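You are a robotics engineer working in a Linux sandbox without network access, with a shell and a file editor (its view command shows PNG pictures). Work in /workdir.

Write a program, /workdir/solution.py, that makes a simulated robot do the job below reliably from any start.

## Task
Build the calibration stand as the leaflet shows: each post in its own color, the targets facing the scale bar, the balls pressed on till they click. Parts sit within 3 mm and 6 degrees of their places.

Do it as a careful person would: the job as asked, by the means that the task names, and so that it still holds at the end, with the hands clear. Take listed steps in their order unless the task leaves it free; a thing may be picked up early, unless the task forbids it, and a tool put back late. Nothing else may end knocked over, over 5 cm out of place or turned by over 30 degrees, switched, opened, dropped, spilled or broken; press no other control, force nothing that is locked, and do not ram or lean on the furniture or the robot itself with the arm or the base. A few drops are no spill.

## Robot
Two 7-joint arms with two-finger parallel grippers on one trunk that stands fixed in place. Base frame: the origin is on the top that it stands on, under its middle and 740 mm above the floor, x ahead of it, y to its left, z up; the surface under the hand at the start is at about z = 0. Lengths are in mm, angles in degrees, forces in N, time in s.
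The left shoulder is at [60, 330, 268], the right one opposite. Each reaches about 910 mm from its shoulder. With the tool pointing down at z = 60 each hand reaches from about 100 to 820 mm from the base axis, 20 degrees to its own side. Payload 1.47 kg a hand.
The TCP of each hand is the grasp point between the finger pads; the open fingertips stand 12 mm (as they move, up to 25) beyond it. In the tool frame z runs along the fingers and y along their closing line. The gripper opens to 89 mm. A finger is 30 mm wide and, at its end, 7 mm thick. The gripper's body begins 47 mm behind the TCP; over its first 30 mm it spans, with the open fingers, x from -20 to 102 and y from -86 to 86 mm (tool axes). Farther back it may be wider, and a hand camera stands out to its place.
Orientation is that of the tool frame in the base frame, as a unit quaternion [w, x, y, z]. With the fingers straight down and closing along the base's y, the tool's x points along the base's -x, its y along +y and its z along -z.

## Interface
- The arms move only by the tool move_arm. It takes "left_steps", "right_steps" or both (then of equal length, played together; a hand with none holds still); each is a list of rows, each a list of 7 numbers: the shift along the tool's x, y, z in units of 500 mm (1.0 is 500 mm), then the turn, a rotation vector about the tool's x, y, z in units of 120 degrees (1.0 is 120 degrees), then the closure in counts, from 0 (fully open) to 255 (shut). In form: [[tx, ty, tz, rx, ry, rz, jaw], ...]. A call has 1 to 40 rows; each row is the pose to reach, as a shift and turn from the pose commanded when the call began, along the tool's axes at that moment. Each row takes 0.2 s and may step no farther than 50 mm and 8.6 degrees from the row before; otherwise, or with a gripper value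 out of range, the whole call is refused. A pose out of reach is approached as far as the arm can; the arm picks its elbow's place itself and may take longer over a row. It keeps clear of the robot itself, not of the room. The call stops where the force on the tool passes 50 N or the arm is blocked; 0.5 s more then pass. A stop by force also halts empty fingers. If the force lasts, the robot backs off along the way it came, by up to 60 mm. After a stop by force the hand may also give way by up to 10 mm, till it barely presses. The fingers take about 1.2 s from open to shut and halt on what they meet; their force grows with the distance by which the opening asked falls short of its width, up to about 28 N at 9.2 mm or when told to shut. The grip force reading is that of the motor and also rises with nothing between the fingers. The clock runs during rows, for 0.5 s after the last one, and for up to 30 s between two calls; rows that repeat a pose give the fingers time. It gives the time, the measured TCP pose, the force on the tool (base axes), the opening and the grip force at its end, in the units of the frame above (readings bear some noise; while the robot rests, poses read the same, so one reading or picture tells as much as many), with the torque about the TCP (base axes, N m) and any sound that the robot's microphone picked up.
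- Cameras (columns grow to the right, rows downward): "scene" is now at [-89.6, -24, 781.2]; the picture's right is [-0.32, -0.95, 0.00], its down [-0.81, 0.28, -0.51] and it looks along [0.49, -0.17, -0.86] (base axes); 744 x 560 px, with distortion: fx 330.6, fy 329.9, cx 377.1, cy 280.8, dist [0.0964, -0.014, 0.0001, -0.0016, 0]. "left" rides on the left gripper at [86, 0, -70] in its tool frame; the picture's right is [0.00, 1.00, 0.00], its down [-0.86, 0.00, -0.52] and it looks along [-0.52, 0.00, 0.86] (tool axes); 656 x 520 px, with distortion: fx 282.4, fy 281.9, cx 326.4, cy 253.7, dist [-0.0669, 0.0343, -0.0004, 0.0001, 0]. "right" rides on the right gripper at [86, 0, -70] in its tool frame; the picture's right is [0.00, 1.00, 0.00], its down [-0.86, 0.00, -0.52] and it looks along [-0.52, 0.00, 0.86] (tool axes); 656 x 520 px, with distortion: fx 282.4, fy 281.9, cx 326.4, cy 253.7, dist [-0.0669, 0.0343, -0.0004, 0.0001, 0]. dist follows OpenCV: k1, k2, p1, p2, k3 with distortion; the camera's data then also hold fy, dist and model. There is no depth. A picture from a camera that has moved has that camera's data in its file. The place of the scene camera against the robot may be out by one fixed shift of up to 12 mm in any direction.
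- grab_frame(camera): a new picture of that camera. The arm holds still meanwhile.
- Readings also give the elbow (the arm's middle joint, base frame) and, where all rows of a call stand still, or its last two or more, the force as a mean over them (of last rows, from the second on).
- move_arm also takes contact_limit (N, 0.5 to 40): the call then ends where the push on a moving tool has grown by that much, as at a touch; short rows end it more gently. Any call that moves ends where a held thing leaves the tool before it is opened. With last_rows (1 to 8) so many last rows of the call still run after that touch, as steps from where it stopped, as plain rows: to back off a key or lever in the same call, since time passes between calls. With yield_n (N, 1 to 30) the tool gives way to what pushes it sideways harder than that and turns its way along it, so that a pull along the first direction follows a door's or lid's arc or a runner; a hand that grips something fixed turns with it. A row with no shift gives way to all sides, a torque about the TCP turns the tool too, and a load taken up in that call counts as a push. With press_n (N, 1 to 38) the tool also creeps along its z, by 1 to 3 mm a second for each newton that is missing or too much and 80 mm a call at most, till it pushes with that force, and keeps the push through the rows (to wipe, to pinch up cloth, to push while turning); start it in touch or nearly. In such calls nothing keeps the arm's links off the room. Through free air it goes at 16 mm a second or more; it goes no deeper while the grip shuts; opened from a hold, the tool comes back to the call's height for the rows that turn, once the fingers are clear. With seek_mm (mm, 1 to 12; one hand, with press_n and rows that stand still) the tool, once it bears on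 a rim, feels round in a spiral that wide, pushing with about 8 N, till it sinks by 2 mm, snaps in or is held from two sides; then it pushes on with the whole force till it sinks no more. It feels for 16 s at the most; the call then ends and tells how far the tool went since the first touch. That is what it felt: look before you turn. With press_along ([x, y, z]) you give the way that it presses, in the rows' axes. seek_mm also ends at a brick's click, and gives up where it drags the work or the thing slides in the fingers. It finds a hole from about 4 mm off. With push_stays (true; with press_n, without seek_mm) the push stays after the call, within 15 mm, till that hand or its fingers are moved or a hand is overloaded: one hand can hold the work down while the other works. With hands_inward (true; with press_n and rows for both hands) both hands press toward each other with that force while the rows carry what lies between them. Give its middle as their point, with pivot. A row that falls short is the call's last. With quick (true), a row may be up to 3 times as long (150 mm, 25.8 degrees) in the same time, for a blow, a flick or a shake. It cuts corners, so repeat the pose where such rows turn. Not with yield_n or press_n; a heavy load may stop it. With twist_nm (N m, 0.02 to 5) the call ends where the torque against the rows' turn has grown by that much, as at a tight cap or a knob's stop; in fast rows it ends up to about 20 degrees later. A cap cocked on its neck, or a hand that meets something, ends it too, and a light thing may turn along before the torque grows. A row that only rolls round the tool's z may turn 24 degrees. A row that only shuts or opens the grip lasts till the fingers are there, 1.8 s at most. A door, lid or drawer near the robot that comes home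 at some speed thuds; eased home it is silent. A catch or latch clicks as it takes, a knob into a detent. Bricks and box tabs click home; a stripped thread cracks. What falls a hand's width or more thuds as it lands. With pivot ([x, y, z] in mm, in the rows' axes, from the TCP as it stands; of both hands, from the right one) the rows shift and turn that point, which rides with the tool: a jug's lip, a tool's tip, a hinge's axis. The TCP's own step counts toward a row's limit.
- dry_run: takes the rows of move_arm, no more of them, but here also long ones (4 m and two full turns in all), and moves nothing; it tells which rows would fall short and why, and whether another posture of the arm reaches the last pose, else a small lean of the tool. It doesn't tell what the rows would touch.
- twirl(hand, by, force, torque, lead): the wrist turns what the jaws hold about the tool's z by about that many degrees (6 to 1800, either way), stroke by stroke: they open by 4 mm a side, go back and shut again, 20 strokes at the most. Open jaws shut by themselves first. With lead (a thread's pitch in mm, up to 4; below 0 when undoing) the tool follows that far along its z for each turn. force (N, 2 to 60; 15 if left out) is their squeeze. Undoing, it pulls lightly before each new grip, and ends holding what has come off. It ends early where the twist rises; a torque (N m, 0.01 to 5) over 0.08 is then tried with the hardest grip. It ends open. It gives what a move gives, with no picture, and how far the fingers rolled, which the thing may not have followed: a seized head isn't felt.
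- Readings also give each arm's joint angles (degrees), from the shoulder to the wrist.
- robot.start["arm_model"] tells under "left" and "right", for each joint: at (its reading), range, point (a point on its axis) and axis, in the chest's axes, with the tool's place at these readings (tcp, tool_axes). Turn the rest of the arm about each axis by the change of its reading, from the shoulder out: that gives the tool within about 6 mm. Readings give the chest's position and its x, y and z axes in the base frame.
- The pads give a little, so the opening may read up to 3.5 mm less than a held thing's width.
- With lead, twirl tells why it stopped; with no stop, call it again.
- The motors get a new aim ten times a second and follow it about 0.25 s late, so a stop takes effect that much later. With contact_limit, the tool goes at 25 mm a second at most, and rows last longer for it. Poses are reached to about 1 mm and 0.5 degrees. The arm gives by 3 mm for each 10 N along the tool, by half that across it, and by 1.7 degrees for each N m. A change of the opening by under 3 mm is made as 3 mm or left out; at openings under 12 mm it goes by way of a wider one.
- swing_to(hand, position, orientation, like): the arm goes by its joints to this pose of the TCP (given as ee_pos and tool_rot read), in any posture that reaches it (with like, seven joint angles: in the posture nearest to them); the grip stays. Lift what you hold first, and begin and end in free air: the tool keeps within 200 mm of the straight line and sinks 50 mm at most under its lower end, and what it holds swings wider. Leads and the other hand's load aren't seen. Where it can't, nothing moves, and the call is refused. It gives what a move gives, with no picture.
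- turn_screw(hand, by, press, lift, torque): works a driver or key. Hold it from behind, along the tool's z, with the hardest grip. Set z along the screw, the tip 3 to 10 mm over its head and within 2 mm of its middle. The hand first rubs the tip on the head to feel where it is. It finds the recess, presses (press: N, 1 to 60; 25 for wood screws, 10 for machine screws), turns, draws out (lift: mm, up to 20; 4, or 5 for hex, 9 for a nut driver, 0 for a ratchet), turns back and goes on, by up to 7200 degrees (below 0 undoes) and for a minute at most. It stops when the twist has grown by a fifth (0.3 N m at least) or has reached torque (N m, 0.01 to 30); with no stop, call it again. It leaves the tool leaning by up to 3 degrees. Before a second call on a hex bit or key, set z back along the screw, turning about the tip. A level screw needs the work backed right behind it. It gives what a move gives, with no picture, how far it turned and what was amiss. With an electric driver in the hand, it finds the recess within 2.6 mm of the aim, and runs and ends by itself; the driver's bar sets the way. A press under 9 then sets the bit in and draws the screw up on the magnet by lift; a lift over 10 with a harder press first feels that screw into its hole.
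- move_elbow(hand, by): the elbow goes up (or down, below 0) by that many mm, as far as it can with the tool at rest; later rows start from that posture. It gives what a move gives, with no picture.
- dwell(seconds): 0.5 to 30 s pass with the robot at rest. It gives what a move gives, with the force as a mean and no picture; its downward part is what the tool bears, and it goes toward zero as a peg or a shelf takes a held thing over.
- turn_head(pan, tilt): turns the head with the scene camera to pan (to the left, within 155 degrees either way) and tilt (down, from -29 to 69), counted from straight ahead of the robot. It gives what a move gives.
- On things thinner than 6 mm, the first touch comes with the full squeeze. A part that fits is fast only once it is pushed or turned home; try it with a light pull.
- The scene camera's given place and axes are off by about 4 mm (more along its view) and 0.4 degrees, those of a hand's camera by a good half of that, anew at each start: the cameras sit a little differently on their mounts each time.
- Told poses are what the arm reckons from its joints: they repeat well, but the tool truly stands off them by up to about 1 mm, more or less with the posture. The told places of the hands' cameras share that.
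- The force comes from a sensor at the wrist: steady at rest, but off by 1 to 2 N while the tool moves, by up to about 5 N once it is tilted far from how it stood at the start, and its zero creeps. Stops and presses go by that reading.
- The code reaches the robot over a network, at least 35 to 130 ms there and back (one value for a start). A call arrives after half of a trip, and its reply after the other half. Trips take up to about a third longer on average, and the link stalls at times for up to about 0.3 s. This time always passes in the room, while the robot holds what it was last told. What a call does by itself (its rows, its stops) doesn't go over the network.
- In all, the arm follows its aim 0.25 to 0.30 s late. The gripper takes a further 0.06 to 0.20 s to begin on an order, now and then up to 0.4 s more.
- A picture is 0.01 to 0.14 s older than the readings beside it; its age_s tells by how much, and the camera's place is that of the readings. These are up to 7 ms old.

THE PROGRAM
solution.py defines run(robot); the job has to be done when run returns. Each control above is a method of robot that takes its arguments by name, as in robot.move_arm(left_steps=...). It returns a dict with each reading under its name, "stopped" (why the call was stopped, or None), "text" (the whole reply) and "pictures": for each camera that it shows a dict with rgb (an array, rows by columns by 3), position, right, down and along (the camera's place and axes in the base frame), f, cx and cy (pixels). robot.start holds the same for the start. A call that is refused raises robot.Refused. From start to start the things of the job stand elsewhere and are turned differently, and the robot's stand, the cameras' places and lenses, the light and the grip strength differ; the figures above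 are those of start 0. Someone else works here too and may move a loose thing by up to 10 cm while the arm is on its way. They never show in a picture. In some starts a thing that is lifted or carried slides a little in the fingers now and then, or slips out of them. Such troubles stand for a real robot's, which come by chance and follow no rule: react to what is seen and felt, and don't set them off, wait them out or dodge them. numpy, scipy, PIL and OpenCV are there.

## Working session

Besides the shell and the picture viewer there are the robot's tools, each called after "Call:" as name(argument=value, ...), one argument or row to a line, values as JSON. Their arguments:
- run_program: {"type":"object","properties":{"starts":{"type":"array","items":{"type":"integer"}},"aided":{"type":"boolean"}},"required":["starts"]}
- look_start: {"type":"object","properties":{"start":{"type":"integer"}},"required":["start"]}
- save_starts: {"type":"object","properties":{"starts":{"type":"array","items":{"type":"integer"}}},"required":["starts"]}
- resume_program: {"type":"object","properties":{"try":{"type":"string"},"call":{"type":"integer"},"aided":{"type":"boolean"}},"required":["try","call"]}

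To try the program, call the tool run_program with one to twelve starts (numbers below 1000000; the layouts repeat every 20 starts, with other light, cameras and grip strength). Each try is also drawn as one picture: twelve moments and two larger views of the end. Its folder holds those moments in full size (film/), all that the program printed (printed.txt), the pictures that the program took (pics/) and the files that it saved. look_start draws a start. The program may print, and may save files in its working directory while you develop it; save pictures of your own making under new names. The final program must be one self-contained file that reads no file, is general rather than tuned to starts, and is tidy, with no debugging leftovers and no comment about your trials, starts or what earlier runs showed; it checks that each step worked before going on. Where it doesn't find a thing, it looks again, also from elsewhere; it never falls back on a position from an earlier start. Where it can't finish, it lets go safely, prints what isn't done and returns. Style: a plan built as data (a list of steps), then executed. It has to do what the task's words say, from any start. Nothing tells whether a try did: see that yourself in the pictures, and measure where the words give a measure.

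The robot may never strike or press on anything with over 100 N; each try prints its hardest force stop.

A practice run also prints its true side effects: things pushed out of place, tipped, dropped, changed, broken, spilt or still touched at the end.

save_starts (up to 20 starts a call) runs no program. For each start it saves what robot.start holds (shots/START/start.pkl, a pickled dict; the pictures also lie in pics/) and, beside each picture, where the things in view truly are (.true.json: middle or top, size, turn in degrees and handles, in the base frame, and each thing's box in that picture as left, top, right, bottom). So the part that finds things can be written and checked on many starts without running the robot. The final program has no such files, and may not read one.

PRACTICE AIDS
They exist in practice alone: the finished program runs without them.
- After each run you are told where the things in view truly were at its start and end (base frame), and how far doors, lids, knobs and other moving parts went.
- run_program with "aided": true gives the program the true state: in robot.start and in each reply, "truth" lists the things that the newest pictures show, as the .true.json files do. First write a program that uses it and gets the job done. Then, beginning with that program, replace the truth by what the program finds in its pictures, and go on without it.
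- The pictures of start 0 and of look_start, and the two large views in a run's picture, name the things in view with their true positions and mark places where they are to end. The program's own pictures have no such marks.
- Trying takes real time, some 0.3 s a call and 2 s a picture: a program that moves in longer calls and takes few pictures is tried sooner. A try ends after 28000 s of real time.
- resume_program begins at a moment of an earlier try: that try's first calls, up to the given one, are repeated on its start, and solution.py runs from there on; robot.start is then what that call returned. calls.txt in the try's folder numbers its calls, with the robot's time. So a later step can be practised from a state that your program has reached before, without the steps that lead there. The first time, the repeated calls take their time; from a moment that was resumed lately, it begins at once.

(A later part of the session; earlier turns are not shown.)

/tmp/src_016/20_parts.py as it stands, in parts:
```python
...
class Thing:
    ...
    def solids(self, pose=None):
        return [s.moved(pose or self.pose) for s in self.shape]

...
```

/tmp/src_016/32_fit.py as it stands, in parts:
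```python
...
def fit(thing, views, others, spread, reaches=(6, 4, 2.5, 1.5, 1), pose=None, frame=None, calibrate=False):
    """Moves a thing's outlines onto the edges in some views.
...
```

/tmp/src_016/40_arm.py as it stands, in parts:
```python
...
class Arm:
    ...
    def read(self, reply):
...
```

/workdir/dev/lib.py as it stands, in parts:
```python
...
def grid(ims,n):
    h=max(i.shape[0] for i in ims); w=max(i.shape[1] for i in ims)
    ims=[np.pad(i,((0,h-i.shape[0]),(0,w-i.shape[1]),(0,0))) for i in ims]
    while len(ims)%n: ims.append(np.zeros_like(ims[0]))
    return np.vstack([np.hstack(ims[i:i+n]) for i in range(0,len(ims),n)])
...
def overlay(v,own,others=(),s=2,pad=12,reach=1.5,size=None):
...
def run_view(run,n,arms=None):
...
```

```bash
cd /workdir && python3 dev/sum.py 018 | cut -c1-260; grep -v dwell runs/018_start62/log.txt | awk '/^carry blue post/{f=1} f{print} /slipped out/{if(f)exit}' | grep -v "picture\|^sight plate" | cut -c1-215 | head -60
```

```text
50 init [] ins [-0.1, -0.5, -0.5, -0.0, 1.9, 0.5, 0.7, 1.0, 1.2] low ['ball #255 0.14'] thud 0 refused 0 real 1513 cpu 214 sim 617.7 calls 334 MB 232 
54 init [] ins [-0.2, 9.1, -0.7, 0.7, 2.0, -0.5, 0.9, 1.3, 13.2, 1.1] low [] thud 1 refused 0 real 1636 cpu 239 sim 687.3 calls 364 MB 227 
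55 init [] ins [-0.8, 17.8, -0.0, 41.0, 38.3, 37.6, 0.5, -1.1, 23.6, 1.1, 1.2, 1.0] low ['red post #337 0.00'] thud 0 refused 0 real 1787 cpu 244 sim 903.6 calls 445 MB 232 
56 init ['case LOST'] ins [16.4, 10.0, -0.6, 0.7, 0.7, 0.7, 1.3, 1.2, 1.3] low [] thud 0 refused 0 real 1508 cpu 203 sim 609.1 calls 332 MB 228 
60 init ['case LOST'] ins [-0.4, -0.7, -0.6, -0.1, -0.3, -0.1, 0.9, 1.3, 1.4] low [] thud 0 refused 0 real 1562 cpu 212 sim 712.1 calls 372 MB 227 
62 init [] ins [17.2, -1.2, -0.4, 0.8, 37.2, 40.4, 37.9, 0.1, 0.4, 1.4, 1.6, 10.0, 1.6] low [] thud 1 refused 0 real 1774 cpu 228 sim 824.3 calls 450 MB 232 
64 init ['case LOST', 'ball 6.2/68'] ins [0.3, -0.8, -0.9, 0.7, 0.2, -0.2, 1.3, 1.4, 1.6] low [] thud 0 refused 0 real 1674 cpu 240 sim 584.9 calls 328 MB 226 
67 init [] ins [17.2, -0.8, -0.6, 0.4, -1.9, 1.8, 1.2, 1.1, 1.3] low [] thud 0 refused 0 real 1631 cpu 239 sim 605.4 calls 336 MB 227 
68 init [] ins [-0.3, -1.2, -0.9, 0.1, 0.6, 18.7, 0.8, 1.5, 1.3] low [] thud 0 refused 0 real 1455 cpu 205 sim 587.1 calls 321 MB 226 
70 init [] ins [-0.2, -0.1, 12.3, -0.8, -0.1, 0.5, 1.3, 0.9, 0.9] low ['target #287 0.52', 'ball #364 0.09'] thud 1 refused 0 real 1786 cpu 266 sim 856.9 calls 469 MB 310 
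71 init [] ins [17.2, 0.0, 0.3, -0.5, 4.5, 1.1, 0.2, 0.8, 0.5] low ['scale bar #106 0.54'] thud 0 refused 0 real 1524 cpu 211 sim 628.4 calls 325 MB 232 
74 init [] ins [-0.0, -0.2, -0.5, 0.3, -0.9, 18.6, 0.7, 1.1, 1.4] low [] thud 0 refused 0 real 1565 cpu 216 sim 675.7 calls 356 MB 226 
carry blue post in its socket left [330.6 214.2  97.9] z[-0.  0. -1.] yaw-90.0 [ 310.4 -185.4  107.1] z[ 0. -0. -1.] yaw-59.9 0.2 
 [181] t339 swing l  [330.7, 214.1, 197.9] F [0.1, -0.4, 0.5] op 29.6 off1  
 [182] t340 swing l  [331.1, 214.1, 163.1] F [0.0, -0.2, 0.6] op 29.6 off1  
sight blue post #184 [330.5 214.2   9. ] z[-0.  0.  1.] yaw-0.1 seen 111 share 0.87   moved [-0.1  0.   0. ] [ 0. -0.  0.]
 [186] t344 move_ l {'contact_limit': 12} [330.2, 214.1, 143.3] F [-0.1, -0.3, 0.5] op 29.6   
 [187] t346 move_ l {'contact_limit': 8} [330.4, 214.2, 97.9] F [0.0, -0.2, 0.5] op 29.6   
 [188] t348 move_ l  [330.3, 214.1, 97.9] F [-0.2, -0.4, 0.5] op 14.0   
sight blue post #189 [330.3 214.7   8.9] z[ 0. -0.  1.] yaw-0.1 seen 78 share 0.94   moved [-0.   0.4 -0.1] [ 0.1  0.2 -0. ]
 [190] t351 move_ l  [330.5, 214.3, 162.9] F [-0.1, -0.3, 0.1] op 14.0   
 [191] t352 swing l  [330.2, 214.5, 197.6] F [0.0, -0.4, 0.0] op 14.0 off1  
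 [192] t353 swing l  [361.2, 146.8, 238.2] F [0.2, 0.6, 0.1] op 14.0 off1  
 [193] t354 swing l  [378.6, 69.1, 267.9] F [0.1, -0.3, 0.0] op 14.0 off1  
 [194] t356 swing l  [377.6, -14.9, 287.5] F [-0.2, -0.2, 0.1] op 14.0 off8  
 [195] t356 swing l  [355.4, -102.3, 297.4] F [-0.2, -0.4, -0.1] op 14.0 off2  
 [196] t358 swing l  [310.5, -186.5, 299.0] F [-0.2, -0.1, -0.2] op 14.0 off2  
 [197] t358 swing l  [312.1, -190.9, 238.7] F [0.2, -0.4, 0.1] op 14.0 off1  
 [198] t360 swing l  [310.6, -185.8, 179.6] F [0.0, -0.3, 0.0] op 14.0 off2  
sight blue post #200 [ 314.  -190.3   94.3] z[-0.03  0.07  1.  ] yaw30.0 seen 115 share 0.89   moved [ 1.9 -1.7  3.5] [-3.9 -1.6 -0. ]
 [201] t364 move_ l {'contact_limit': 6} [310.2, -187.3, 137.3] F [0.5, -0.2, 5.6] op 14.0   
sight blue post #202 [ 312.2 -188.5   55. ] z[-0.01  0.03  1.  ] yaw30.1 seen 104 share 0.88   moved [ 0.3 -0.7  3.3] [-1.5 -0.8 -0. ]
 [203] t365 move_ l {'contact_limit': 6} [310.2, -188.3, 137.5] F [0.3, -0.2, 1.0] op 14.0  STOP:  row 4 : the force on the tool changed by as much as was asked  
insert [ 0.67 -1.61 37.15] [ 0.3 -0.2  1. ] 
 [204] t382 move_ l {'press_n': 10, 'seek_mm': 4} [310.4, -187.7, 136.0] F [1.6, -0.5, 8.4] op 14.0  the left tool went since the first touch: [0.3, -0.2, -1.5] 
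seek [ 0.87 -1.01 35.65] [ 1.6 -0.5  8.4] 
 [205] t384 move_ l  [308.6, -186.5, 156.7] F [0.4, -0.3, 0.1] op 14.0   
sight blue post #206 [ 310.8 -186.4   80.5] z[-0.02  0.02  1.  ] yaw30.6 seen 115 share 0.77   moved [ 0.1 -0.2  6.1] [-0.8 -1.  -0. ]
 [207] t386 move_ l {'contact_limit': 6} [309.6, -186.5, 136.1] F [0.3, -0.4, 1.1] op 14.0  STOP:  row 5 : the force on the tool changed by as much as was asked  
sight blue post #208 [ 310.  -184.8   58.3] z[-0.    0.01  1.  ] yaw30.6 seen 102 share 0.76   moved [-0.3  0.5 -1.6] [0.2 0.2 0. ]
 [209] t387 move_ l {'contact_limit': 6} [309.8, -186.7, 136.1] F [0.7, -0.7, 1.4] op 14.0  STOP:  row 3 : the force on the tool changed by as much as was asked  
insert [-0.25  0.2  40.35] [ 0.7 -0.7  1.4] 
 [210] t398 move_ l {'press_n': 10, 'seek_mm': 4} [306.0, -183.4, 112.6] F [0.3, -0.3, 1.4] op 14.0  STOP:  row 5 : it sank and bears again, or is held from two sides the left tool went since the first touch: [-3.8,
seek [-4.05  3.5  16.85] [ 0.3 -0.3  1.4] 
 [211] t400 move_ l  [306.1, -183.5, 157.7] F [0.2, -0.4, -0.2] op 14.0   
sight blue post #212 [ 301.4 -173.1   78.5] z[ 0.05 -0.1   0.99] yaw30.6 seen 97 share 0.78   moved [-1.7  2.5 -1.8] [4.2 1.7 0. ]
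 [213] t402 move_ l {'contact_limit': 6} [309.2, -186.3, 136.0] F [0.2, -0.2, 0.6] op 14.0  STOP:  row 4 : the force on the tool changed by as much as was asked  
sight blue post #214 [ 307.8 -183.4   55.9] z[ 0.02 -0.    1.  ] yaw30.6 seen 102 share 0.75   moved [ 0.3 -0.3 -0.2] [-1.2  0.1  0. ]
 [215] t403 move_ l {'contact_limit': 6} [309.3, -187.0, 136.0] F [0.7, -0.3, 1.1] op 14.0  STOP:  row 3 : the force on the tool changed by as much as was asked  
insert [-0.64  0.33 37.86] [ 0.7 -0.3  1.1] 
 [216] t420 move_ l {'press_n': 10, 'seek_mm': 4} [312.4, -186.1, 135.1] F [-0.7, 0.2, 9.1] op 13.7  the left tool went since the first touch: [2.9, 0.8, -0.6] 
seek [ 2.46  1.23 36.96] [-0.7  0.2  9.1] 
 [217] t422 move_ l  [312.3, -184.2, 154.2] F [0.3, -0.4, 0.0] op 13.7   
TROUBLE the blue post won't go in 
 [218] t424 move_ l {'contact_limit': 10} [312.3, -184.2, 184.5] F [0.3, -0.4, -0.4] op 13.7   
 [219] t425 swing l  [376.7, -123.2, 186.0] F [0.2, 0.0, 0.0] op 13.7 off2  
 [220] t427 swing l  [429.4, -54.9, 186.7] F [0.3, -0.4, 0.0] op 13.7 off3  
 [221] t428 swing l  [468.1, 21.6, 187.6] F [0.4, 0.0, -0.2] op 13.7 off0  
 [222] t429 swing l  [491.3, 99.8, 184.9] F [-0.1, -0.7, 0.0] op 13.7 off1  
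 [223] t430 swing l  [500.2, 176.4, 181.0] F [0.2, -0.1, 0.1] op 13.7 off2  
 [224] t431 swing l  [499.8, 176.7, 145.4] F [0.3, -0.4, 0.0] op 13.7 off3  
 [226] t434 move_ l {'contact_limit': 5} [500.2, 177.5, 120.7] F [0.2, -0.1, 0.6] op 0.0  STOP:  row 7 : the held thing left the tool heard: thud 
TROUBLE the blue post slipped out of the fingers 
```

```bash
cd /workdir && export OMP_NUM_THREADS=1 OPENBLAS_NUM_THREADS=1; grep -v dwell runs/018_start55/log.txt | awk '/^carry yellow post/{f=1} f{print} /won.t go in/{if(f)exit}' | grep -v "picture\|^sight plate\|swing" | cut -c1-175 | head -30; cat > /tmp/t.py <<'EOF'
exec(open('/workdir/dev/lib.py').read())
ims=[]
for run,n in (('018_start62',189),('018_start62',200),('018_start62',202),('018_start62',212)):
    v=run_view(run,n); t=v.load or v.w.things[12]
    m=fit(t,[v],v.w.solids(t),(1,1,3,1,1.5,1))
    im=overlay(v,t.solids(m.pose),v.w.solids(t),size=640,pad=45); ims.append(im)
cv2.imwrite('v/a.png',grid(ims,4))
EOF
python3 /tmp/t.py
```

```text
carry yellow post in its socket left [330.3 144.8 127. ] z[ 0. -0. -1.] yaw180.0 [314.9 -49.9 136.7] z[ 0. -0. -1.] yaw-150.1 0.6 
 [177] t388 move_ l  [270.5, -2.4, 146.7] F [0.0, 0.2, -0.1] op 29.9   
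sight yellow post #181 [330.1 144.8   8.1] z[0. 0. 1.] yaw0.0 seen 136 share 1.00   moved [-0.2  0.1  0. ] [ 0.1 -0.  -0. ]
 [183] t395 move_ l {'contact_limit': 12} [330.6, 145.3, 172.8] F [-0.1, 0.7, -0.3] op 29.9   
 [184] t398 move_ l {'contact_limit': 8} [329.7, 144.1, 126.8] F [-0.1, 0.3, -0.1] op 29.9   
 [185] t400 move_ l  [329.7, 144.2, 126.8] F [-0.1, 0.7, -0.2] op 14.0   
sight yellow post #186 [329.7 144.7   8.2] z[ 0.   -0.01  1.  ] yaw0.0 seen 116 share 1.00   moved [-0.4 -0.5  0.1] [ 0.4  0.1 -0. ]
 [187] t403 move_ l  [329.9, 144.1, 192.2] F [0.0, 0.6, -0.9] op 14.0   
sight yellow post #192 [311.  -52.2  92.8] z[0.03 0.03 1.  ] yaw29.8 seen 137 share 0.95   moved [-1.6 -1.   3.1] [-1.5  2.  -0. ]
 [193] t411 move_ l {'contact_limit': 6} [315.1, -51.1, 172.4] F [-0.3, 0.8, 0.5] op 14.0  STOP:  row 7 : the force on the tool changed by as much as was asked  
sight yellow post #194 [311.7 -52.4  58.9] z[0.04 0.02 1.  ] yaw29.8 seen 125 share 0.96   moved [-0.7 -0.1  2. ] [-0.4  1.4 -0. ]
 [195] t413 move_ l {'contact_limit': 6} [314.7, -51.9, 172.3] F [-0.5, 0.2, 0.2] op 14.0  STOP:  row 3 : the force on the tool changed by as much as was asked  
insert [ 0.48 -0.89 40.97] [-0.5  0.2  0.2] 
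 [196] t430 move_ l {'press_n': 10, 'seek_mm': 4} [315.3, -51.3, 170.9] F [-1.7, 1.1, 8.4] op 13.6  the left tool went since the first touch: [0.6, 0.4, -1.4] 
seek [ 1.08 -0.29 39.57] [-1.7  1.1  8.4] 
 [197] t432 move_ l  [315.0, -50.2, 188.2] F [-0.1, 0.5, -0.9] op 13.6   
sight yellow post #198 [313.9 -51.   71.9] z[0.02 0.01 1.  ] yaw29.6 seen 130 share 0.93   moved [ 0.4 -0.1 -2.8] [-0.1 -0.4  0. ]
 [199] t434 move_ l {'contact_limit': 6} [313.8, -50.8, 170.7] F [-0.4, 0.7, 0.3] op 13.6  STOP:  row 5 : the force on the tool changed by as much as was asked  
sight yellow post #200 [314.3 -50.4  56.1] z[0.01 0.   1.  ] yaw29.7 seen 123 share 0.98   moved [0.1 0.1 1.6] [-0.   0.2 -0. ]
 [201] t436 move_ l {'contact_limit': 6} [314.2, -51.3, 170.7] F [-0.4, 0.8, 0.4] op 13.6  STOP:  row 3 : the force on the tool changed by as much as was asked  
insert [ 0.51 -0.38 38.27] [-0.4  0.8  0.4] 
 [202] t453 move_ l {'press_n': 10, 'seek_mm': 4} [314.7, -52.0, 169.5] F [-1.1, 1.8, 8.2] op 13.6  the left tool went since the first touch: [0.2, -0.5, -1.1] 
seek [ 1.01 -1.08 37.07] [-1.1  1.8  8.2] 
 [203] t454 move_ l  [314.6, -50.6, 189.5] F [-0.4, 0.5, -0.9] op 13.6   
sight yellow post #204 [315.1 -50.4  75.5] z[0.01 0.   1.  ] yaw29.5 seen 132 share 0.93   moved [ 0.1 -0.1  0.7] [-0.2  0.2  0. ]
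 [205] t457 move_ l {'contact_limit': 6} [314.0, -50.8, 169.6] F [-0.2, 0.8, 0.5] op 13.6  STOP:  row 5 : the force on the tool changed by as much as was asked  
sight yellow post #206 [314.8 -50.6  55.4] z[0.01 0.01 1.  ] yaw29.5 seen 126 share 0.97   moved [-0.1  0.2 -0.2] [-0.1  0.3  0. ]
 [207] t458 move_ l {'contact_limit': 6} [314.0, -51.0, 169.5] F [-0.2, 0.3, 0.4] op 13.6  STOP:  row 3 : the force on the tool changed by as much as was asked  
insert [ 0.65  0.18 37.56] [-0.2  0.3  0.4] 
 [208] t476 move_ l {'press_n': 10, 'seek_mm': 4} [315.1, -51.6, 168.4] F [-2.1, 1.3, 8.4] op 13.6  the left tool went since the first touch: [0.8, 0.3, -1.0] 
```

View /workdir/v/a.png

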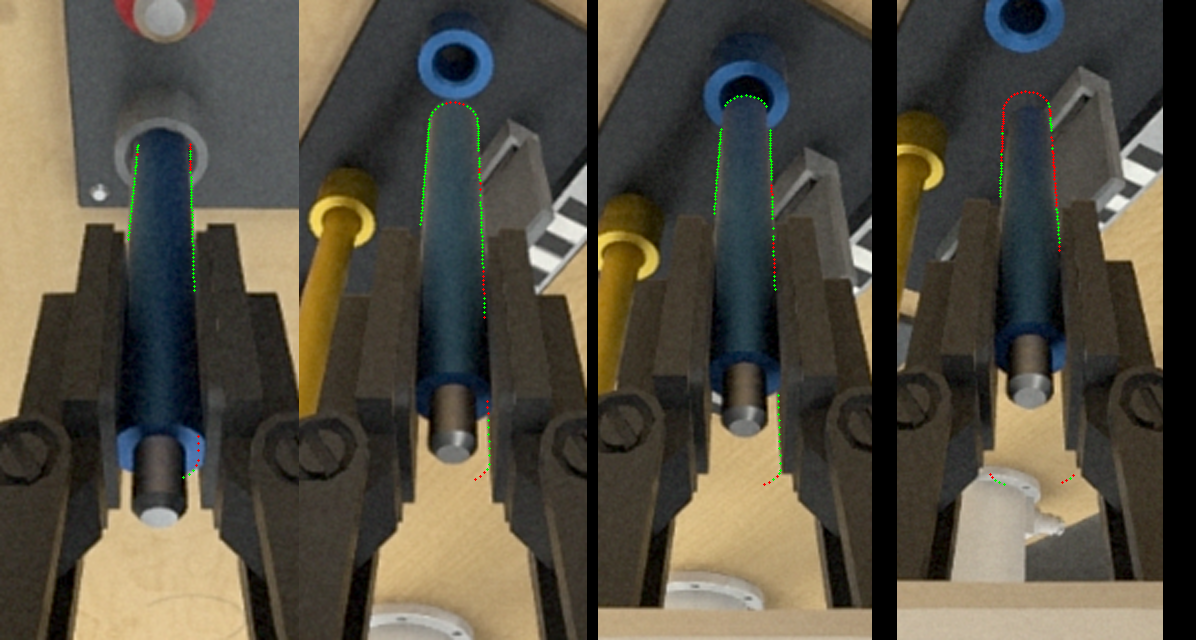

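```bash
cd /workdir && ls -la . src dev && wc -l src/*.py && cat build.sh
```

```text
.:
total 152
drwxr-xr-x  9 agent agent   4096 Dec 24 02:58 .
drwxr-xr-x 22 root  root    4096 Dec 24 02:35 ..
-rwxr-xr-x  1 agent agent    141 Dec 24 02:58 build.sh
drwxr-xr-x  2 agent agent   4096 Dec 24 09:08 dev
drwxr-xr-x  2 agent agent   4096 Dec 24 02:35 pics
drwxr-xr-x 93 agent agent   4096 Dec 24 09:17 runs
drwxr-xr-x 22 agent agent   4096 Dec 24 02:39 shots
-rw-r--r--  1 agent agent 108876 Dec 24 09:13 solution.py
drwxr-xr-x  2 agent agent   4096 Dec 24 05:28 src
drwxr-xr-x  3 agent agent   4096 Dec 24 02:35 start0
drwxr-xr-x  2 agent agent   4096 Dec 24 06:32 v

dev:
total 160
drwxr-xr-x 2 agent agent 4096 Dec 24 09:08 .
drwxr-xr-x 9 agent agent 4096 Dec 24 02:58 ..
-rw-r--r-- 1 agent agent 1458 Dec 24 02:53 armfit.py
-rw-r--r-- 1 agent agent 1884 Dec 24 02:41 base0.py
-rw-r--r-- 1 agent agent 1257 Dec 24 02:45 cam0.py
-rw-r--r-- 1 agent agent 4783 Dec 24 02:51 dims.py
-rw-r--r-- 1 agent agent 1401 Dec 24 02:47 exp1.py
-rw-r--r-- 1 agent agent 3549 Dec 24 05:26 fake.py
-rw-r--r-- 1 agent agent 2516 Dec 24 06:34 fall.py
-rw-r--r-- 1 agent agent 1915 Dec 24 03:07 hook_aided.py
-rw-r--r-- 1 agent agent 2042 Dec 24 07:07 hook_probe.py
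-rw-r--r-- 1 agent agent 2051 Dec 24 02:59 hook_survey.py
-rw-r--r-- 1 agent agent 1022 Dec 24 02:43 kin0.py
-rw-r--r-- 1 agent agent 3600 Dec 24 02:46 kin1.py
-rwxr-xr-x 1 agent agent  170 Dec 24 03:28 lg.sh
-rw-r--r-- 1 agent agent 5378 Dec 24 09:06 lib.py
-rw-r--r-- 1 agent agent  461 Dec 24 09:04 mem.py
-rw-r--r-- 1 agent agent 1053 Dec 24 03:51 ov.py
-rw-r--r-- 1 agent agent 1280 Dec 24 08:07 plate_test.py
-rw-r--r-- 1 agent agent  242 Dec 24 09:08 prof.py
-rw-r--r-- 1 agent agent  422 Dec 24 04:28 refind.py
-rw-r--r-- 1 agent agent 1630 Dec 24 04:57 regress.py
-rw-r--r-- 1 agent agent 4380 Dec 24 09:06 spy.py
-rw-r--r-- 1 agent agent 1442 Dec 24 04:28 sum.py
-rw-r--r-- 1 agent agent  873 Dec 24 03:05 t_cal.py
-rw-r--r-- 1 agent agent  925 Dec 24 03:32 t_find0.py
-rw-r--r-- 1 agent agent 1278 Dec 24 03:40 t_find1.py
-rw-r--r-- 1 agent agent  804 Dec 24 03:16 t_noise.py
-rw-r--r-- 1 agent agent 1251 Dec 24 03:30 t_paint.py
-rw-r--r-- 1 agent agent 1057 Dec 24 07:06 t_probe.py
-rw-r--r-- 1 agent agent  616 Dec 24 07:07 t_probe2.py
-rw-r--r-- 1 agent agent 1312 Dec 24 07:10 t_probe3.py
-rw-r--r-- 1 agent agent  886 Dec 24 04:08 t_route.py
-rw-r--r-- 1 agent agent  224 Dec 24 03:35 t_sv.py
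-rw-r--r-- 1 agent agent  313 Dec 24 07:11 t_x.py
-rw-r--r-- 1 agent agent  776 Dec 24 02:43 vt.py
-rw-r--r-- 1 agent agent 1101 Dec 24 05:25 why.py

src:
total 128
drwxr-xr-x 2 agent agent  4096 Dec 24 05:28 .
drwxr-xr-x 9 agent agent  4096 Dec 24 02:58 ..
-rw-r--r-- 1 agent agent  7373 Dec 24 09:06 10_math.py
-rw-r--r-- 1 agent agent  7543 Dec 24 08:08 20_parts.py
-rw-r--r-- 1 agent agent  1841 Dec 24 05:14 25_plan.py
-rw-r--r-- 1 agent agent  6381 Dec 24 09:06 30_vision.py
-rw-r--r-- 1 agent agent  5796 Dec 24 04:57 32_fit.py
-rw-r--r-- 1 agent agent  9935 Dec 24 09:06 34_find.py
-rw-r--r-- 1 agent agent 19531 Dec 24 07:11 40_arm.py
-rw-r--r-- 1 agent agent 11133 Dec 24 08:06 50_world.py
-rw-r--r-- 1 agent agent 11510 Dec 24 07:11 60_grasp.py
-rw-r--r-- 1 agent agent  6685 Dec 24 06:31 65_look.py
-rw-r--r-- 1 agent agent 16768 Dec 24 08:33 70_build.py
   203 src/10_math.py
   167 src/20_parts.py
    42 src/25_plan.py
   123 src/30_vision.py
   109 src/32_fit.py
   173 src/34_find.py
   375 src/40_arm.py
   201 src/50_world.py
   219 src/60_grasp.py
   137 src/65_look.py
   351 src/70_build.py
  2100 total
#!/bin/bash
cd /workdir; cat src/*.py "$@" > solution.py; python3 -c "import ast;ast.parse(open('solution.py').read())" && wc -l solution.py
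```

```bash
cd /workdir && cat src/70_build.py
```

```text
# ---------------------------------------------------------------- the job

SHIFT_TOLERANCE, TURN_TOLERANCE = 3.0, 6.0
PRESS_FORCES = (26, 36)
MOST_TROUBLES, MOST_REPEATS = 30, 5


class Builder:
    """Works through the plan, and goes back over whatever has gone wrong."""

    def __init__(self, robot):
        self.robot, self.world = robot, World()
        self.arms = [Arm(robot, side, self.world) for side in ('left', 'right')]
        self.arms[0].other, self.arms[1].other = self.arms[::-1]
        self.scout = Scout(self.world, self.arms)
        self.carry, self.shunned = None, []

    # -- checks

    def sight(self, thing, views, spread, reaches=(6, 4, 2.5, 1.5, 1), frame=None):
        match = fit(thing, views, self.world.solids(thing), spread, reaches, frame=frame)
        note('sight', thing, views[0], match)
        return match

    def check_facing(self, part, match, views):
        """Makes sure that the pattern on a part is on the side where it is taken to be."""
        for pose in [] if part.kind in ROUND else part.lookalikes(match.pose)[1:]:
            twin = fit(part, views, self.world.solids(part), np.ones(6), (1.5, 1), pose)
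            if twin.support > 1.15 * abs(match.support) + 25:
                raise part.lose(f'the {part.name} faces another way')

    def is_seated(self, step, part, pose):
        shift, turn = step.offset(part, pose, self.world.plate)
        return norm(shift) < SHIFT_TOLERANCE and turn < TURN_TOLERANCE * (2 if part.kind == 'ball' else 1)

    def verify(self, step, part, views):
        match = self.sight(part, views, (2, 2, 2, 2, 2, 2))
        if match.share < 0.55 or not self.is_seated(step, part, match.pose):
            raise part.lose(f"the {part.name} doesn't seem to sit right")
        self.check_facing(part, match, views)
        part.pose, part.seated = match.pose, step

    def final_check(self):
        """Looks the finished stand over; a ball that is in its place vouches for its post."""
        plate = self.world.plate
        views = self.scout.look_round(plate.middle + 50 * Z, (300, 300, 300))
        self.sight_plate(views)
        for part in self.world.parts:
            if part.kind != 'post':
                self.verify(part.seated, part, views)

    def sight_plate(self, views):
        """Follows the plate, which lies loose and may have been pushed along a little."""
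        plate, spread, reaches = self.world.plate, (3, 3, 0.3, 0.05, 0.05, 0.7), (4, 2.5, 1.5, 1)
        match = self.sight(plate, views, spread, reaches)
        if match.seen <= 60:
            return
        for jog in 5 * spin(Z, range(0, 360, 45)) @ X if match.share < 0.7 else []:
            other = fit(plate, views, self.world.solids(plate), spread, reaches, plate.pose.shifted(jog))
            match = max(match, other, key=lambda option: option.support)
        if match.share < 0.45:
            for part in self.world.parts:
                if part.seated:
                    part.lose()
            raise plate.lose('the plate has moved')
        self.world.move_plate(match.pose)

    def open_steps(self):
        return [step for step in PLAN if all(part.seated is not step for part in self.world.parts)]

    # -- handling

    def pick(self, carry):
        """Closes the fingers on a part, after a last look from just above it."""
        arm, part, grasp = carry.arm, carry.part, carry.grasp
        grip = part.pose.inverse() @ grasp.tool
        self.carry, self.scout.views = carry, []
        self.shunned.append(grasp.tool)
        arm.set_opening(grasp.opening)
        arm.travel(arm.reach([grasp.tool.shifted(grasp.rise), grasp.tool], hand_beads(grasp.opening),
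                             self.world.room(part))[0])
        views = [arm.picture()]
        match = self.sight(part, views, LEVEL)
        if match.seen > 25:
            if match.share < 0.5 or norm(match.pose(part.core) - part.middle) > 4:
                raise part.lose(f'the {part.name} is not where it was')
            self.check_facing(part, match, views)
            part.pose = match.pose
        tool = part.pose @ grip
        if not arm.can_slide(tool):
            raise Trouble(f'the {part.name} is out of reach this way')
        arm.slide(tool.shifted(0.7 * grasp.rise), contact_limit=12)
        if arm.slide(tool, 5, contact_limit=8)['stopped'] and norm(arm.pose.p - tool.p) > 2.5:
            raise part.lose(f'the fingers met something above the {part.name}')
        arm.set_opening(0)
        if abs(arm.opening - grasp.width + 1) > 4:
            raise part.lose(f'the fingers missed the {part.name}')
        match = self.sight(part, [arm.picture()], (3, 3, 0.3, 0.3, 0.3, 4), (4, 2.5, 1.5, 1))
        part.pose = match.pose if match.share > 0.5 else part.pose
        arm.load, arm.grip, arm.held_opening = part, arm.pose.inverse() @ part.pose, arm.opening
        self.shunned.pop()

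    def lift(self, carry):
        """Raises the held part; one that lies on the table is first drawn out from under whatever hangs over it."""
        arm, part = carry.arm, carry.part
        beads, solids = arm.beads(), self.world.solids(part) + HEAD_POLE + ARM_BASES

        def ease(way):
            path = np.array([way / 2, way] + [way + height * Z for height in (8, 16, 24, 32)])
            return min(gap_to(solids, arm.pose(beads[:, :3]) + path[:, None], beads[:, 3]).min(), 0) - norm(way) / 20

        ways = [np.zeros(3)] + [length * way + Z for length in (20, 50, 100) for way in spin(Z, range(0, 360, 30)) @ X]
        way = max(ways, key=ease) if part.lowest() < 4 else ways[0]
        arm.slide(arm.pose.shifted(way + carry.grasp.rise), 10, via=[arm.pose.shifted(way)])

    def bring(self, carry, height):
        """Takes the held part to some height above its goal."""
        arm = carry.arm
        tool = carry.goal @ arm.grip.inverse()
        arm.travel(arm.reach([tool.shifted(height * Z), tool])[0])

    def aim(self, step, carry):
        """Looks at the part in the fingers and at its seat, and gives the tool's pose that brings them together."""
        arm, part, views = carry.arm, carry.part, [carry.arm.picture()]
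        self.sight_plate(views)
        line = arm.pose.R[:, 1]
        frame = Pose(arm.pose(carry.grasp.point), np.c_[unit(np.cross(line, -Z)), line, unit(line[2] * line - Z)])
        play = 3 if part.kind == 'ball' else 1
        match = self.sight(part, views, (1, 1, 3, play, 1.5 * play, play), frame=frame)
        if match.share > 0.5:
            part.pose, arm.grip = match.pose, arm.pose.inverse() @ match.pose
        elif match.seen > 40 and match.share < 0.3:
            raise Trouble(f'the {part.name} has shifted in the fingers')
        goal = min(step.goals(self.world.plate), key=lambda goal: norm(goal.step_to(part.pose)[3:]))
        if part.kind in ROUND:
            goal = Pose(goal.p, onto(part.pose.R[:, 2], Z) @ part.pose.R)
        if step.onto:
            post = next(p for p in self.world.parts if p.name == step.onto)
            match = self.sight(post, views, (1, 1, 0.3, 1, 1, 0.1), (5, 3, 2, 1), frame=Pose(post.pose.p))
            if match.seen > 25 and match.share < 0.4:
                raise post.lose(f'the {post.name} is not in its socket')
            post.pose = match.pose
            goal.p[:2] = post.pose(POST_LENGTHS[post.shape[0].paint] * Z)[:2]
        return goal @ arm.grip.inverse()

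    def insert(self, step, carry):
        """Lowers the held part onto its seat, feeling for the opening where it lands on a rim."""
        arm = carry.arm
        for _ in range(3):
            arm.slide(self.aim(step, carry).shifted((step.depth + 8) * Z), 8, contact_limit=6)
            tool = self.aim(step, carry)
            beyond, via = tool.shifted((-5 if step.onto else -1.5) * Z), [tool.shifted((step.depth + 6) * Z)] * 2
            for _ in range(5):
                height = arm.pose.p[2]
                touched, via = arm.slide(beyond, 2.5, via, contact_limit=6)['stopped'], []
                note('insert' if height - tool.p[2] > step.depth + 4 else 'again', arm.pose.p - tool.p, arm.force)
                if arm.pose.p[2] - tool.p[2] < 2.5 or height - arm.pose.p[2] < 0.4:
                    break
            if arm.pose.p[2] - tool.p[2] > 2.5:
                arm.push(10, 5, seek_mm=4)
                note('seek', arm.pose.p - tool.p, arm.force)
            if -4 < arm.pose.p[2] - tool.p[2] < 0.6 * step.depth and (touched or not step.onto):
                carry.part.pose = tool @ arm.grip
                return
            arm.slide(Pose([*arm.pose.p[:2], tool.p[2] + step.depth + 40], arm.pose.R), 10)
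        raise Trouble(f"the {carry.part.name} won't go in")

    def press(self, step, arm):
        """Presses the held ball down till it clicks, then stands its post upright again."""
        for force in PRESS_FORCES:
            arm.push(force, 10)
            note('press', arm.load.pose.p - (self.world.plate.pose @ step.seat).p, arm.force, arm.clicked)
            if arm.clicked:
                break
        for _ in range(2):
            shift = ((self.world.plate.pose @ step.seat).p - arm.load.pose.p) * [1, 1, 0]
            arm.slide(arm.pose.shifted(shift), 3)
            note('centre', shift, arm.force)

    def release(self, carry):
        arm = carry.arm
        arm.load, self.scout.views = None, []
        arm.set_opening(carry.grasp.opening)
        arm.slide(arm.pose.shifted(HOVER * Z), 15)

    def lay_down(self, carry):
        """Lowers the held part onto the table at its goal, and sees whether it has stayed there."""
        arm, part = carry.arm, carry.part
        self.bring(carry, HOVER)
        arm.slide((carry.goal @ arm.grip.inverse()).shifted(-Z), 4, contact_limit=5)
        self.release(carry)
        part.pose = self.world.settled(part, part.pose)
        match = self.sight(part, [arm.picture()], LEVEL)
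        if match.share > 0.85 and match.seen > 100 and part.kind not in ROUND:
            part.pose = match.pose
        else:
            part.lose()

    def fit_part(self, step, carry, in_place):
        """Takes a part to its seat, unless it is in place already, presses it on if it is a ball, and checks it."""
        arm, part = carry.arm, carry.part
        note('carry', step.title, carry.arm.side, carry.grasp.tool, carry.goal @ carry.part.pose.inverse() @ carry.grasp.tool, round(carry.cost, 1))
        self.pick(carry)
        arm.clicked = False
        if not in_place:
            self.lift(carry)
            self.bring(carry, step.lift)
            self.insert(step, carry)
        if step.onto:
            self.press(step, arm)
            part.pose.p[2] = carry.goal.p[2]
        self.release(carry)
        if step.onto and not (arm.clicked or in_place):
            raise part.lose(f'the ball on the {step.onto} has not clicked')
        views = [arm.picture()]
        self.sight_plate(views)
        self.verify(step, part, views)

    def candidates(self, step):
        """The loose parts that would do for a step, the nearest first."""
        seat = (self.world.plate.pose @ step.seat).p
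        parts = [part for part in self.world.parts if part.name == step.part and not part.seated]
        return sorted(parts, key=lambda part: norm(part.pose.p - seat))

    def perform(self, steps):
        """One attempt at one of some steps whose order is free; if none can be done at once, it makes way for one."""
        plate, planner = self.world.plate, Planner(self.world, self.arms, self.shunned)
        for step in steps:
            parts = self.candidates(step)
            if self.is_seated(step, parts[0], parts[0].pose) and not step.onto:
                parts[0].seated = step
                return
            shift = step.offset(parts[0], parts[0].pose, plate)[0]
            on_post = step.onto and norm(shift[:2]) < 15 and abs(shift[2]) < 5
            carry = planner.carry(parts[:1] if on_post else parts, step.goals(plate), step.lift)
            if carry:
                return self.fit_part(step, carry, on_post)
        return self.make_way(steps[0], self.candidates(steps[0])[0], planner)

    # -- getting over trouble

    def make_way(self, step, part, planner):
        """Lays a part down afresh, else pushes it free, else clears its neighbours away."""
        carry = planner.regrasp(step, part) or planner.removal(part)
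        shove = not carry and planner.shove(part)
        carry = carry or not shove and planner.clearing(part)
        if carry:
            note('detour', carry.part, carry.arm.side, carry.grasp.tool, carry.goal @ carry.part.pose.inverse() @ carry.grasp.tool, f'{carry.part.name[:3]}{carry.cost:.0f}')
            self.pick(carry)
            self.lift(carry)
            self.lay_down(carry)
        elif shove:
            self.push_free(part, *shove)
        else:
            self.shunned = []
            raise part.lose(f'there is no way to take the {part.name}')

    def push_free(self, part, arm, start, end):
        """Pushes a part along gently with the shut fingertips."""
        note('shove', part, arm.side, start, end, '')
        self.shunned.append(start)
        self.scout.views = []
        arm.set_opening(0)
        arm.travel(arm.reach([start.shifted(HOVER * Z), start, end])[0])
        part.lose()
        if not arm.slide(start, 5, contact_limit=5)['stopped']:
            arm.slide(end, 5, contact_limit=5)
        arm.slide(arm.pose.shifted(HOVER * Z), 15, via=[arm.pose.shifted(4 * unit(start.p - end.p))])

    def free_hands(self):
        """Leaves any held part on the table, and draws the hands up."""
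        self.scout.views = []
        for arm in self.arms:
            if arm.load:
                self.put_aside(arm)
            elif arm.pose.p[2] < 280:
                arm.back_off()

    def put_aside(self, arm):
        """Lays the held part on a free spot that the arm can reach, near if possible."""
        part, grasp = arm.load, self.carry.grasp
        arm.slide(arm.pose.shifted(30 * Z), 10, contact_limit=10)
        held = Grasp(arm.pose, grasp.rise, grasp.point, grasp.width, grasp.opening, 0)
        for count in (4, 12):
            goals = sum(self.world.lay_downs(part, count), []) + self.world.drop_offs(part, 3, count)
            carry = Planner(self.world, self.arms).carry_by(arm, part, [held], goals, HOVER)
            if carry:
                return self.lay_down(carry)
        return self.let_go(arm)

    def let_go(self, arm):
        """Lowers the held part onto whatever is under it, or aslant where the arm can't go straight down."""
        part, down = arm.load, -arm.pose.p[2] * Z
        ways = [down] + [down + length * way for length in (60, 150) for way in spin(Z, range(0, 360, 45)) @ X]
        way = next((way for way in ways if arm.can_slide(arm.pose.shifted(way))), down)
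        arm.slide(arm.pose.shifted(way), 6, contact_limit=5)
        self.release(self.carry)
        part.lose()

    def advance(self):
        """Does the next thing that is due; tells when the stand is built and checked."""
        if not self.scout.ready:
            self.scout.get_bearings()
        for thing in [self.world.plate] + self.world.parts:
            if thing.lost:
                self.scout.search(thing)
        steps = self.open_steps()
        if steps:
            self.perform([step for step in steps if step.stage == steps[0].stage])
        else:
            self.final_check()
        return not steps

    def build(self):
        troubles, troubled = [], False
        for _ in range(len(PLAN) + 2 * MOST_TROUBLES):
            try:
                if troubled:
                    self.free_hands()
                troubled = False
                if self.advance():
                    return True
            except (Trouble, self.robot.Refused) as trouble:
                print(f'Going back over it: {trouble}.')
                note('TROUBLE', trouble)
                troubles, troubled = troubles + [str(trouble)], True
                if len(troubles) == MOST_TROUBLES or troubles.count(str(trouble)) == MOST_REPEATS:
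                    break
        return False

    def withdraw(self):
        for arm in self.arms:
            try:
                if arm.load:
                    self.let_go(arm)
                elif arm.pose.p[2] < 200:
                    arm.back_off()
                arm.park()
            except (Trouble, self.robot.Refused) as trouble:
                print(f'While withdrawing: {trouble}.')


def run(robot):
    builder = Builder(robot)
    checked = builder.build()
    builder.withdraw()
    for step in builder.open_steps():
        print(f'Not done: {step.title}.')
    print('The stand is built and checked.' if checked else 'The stand could not be checked as finished.')
```

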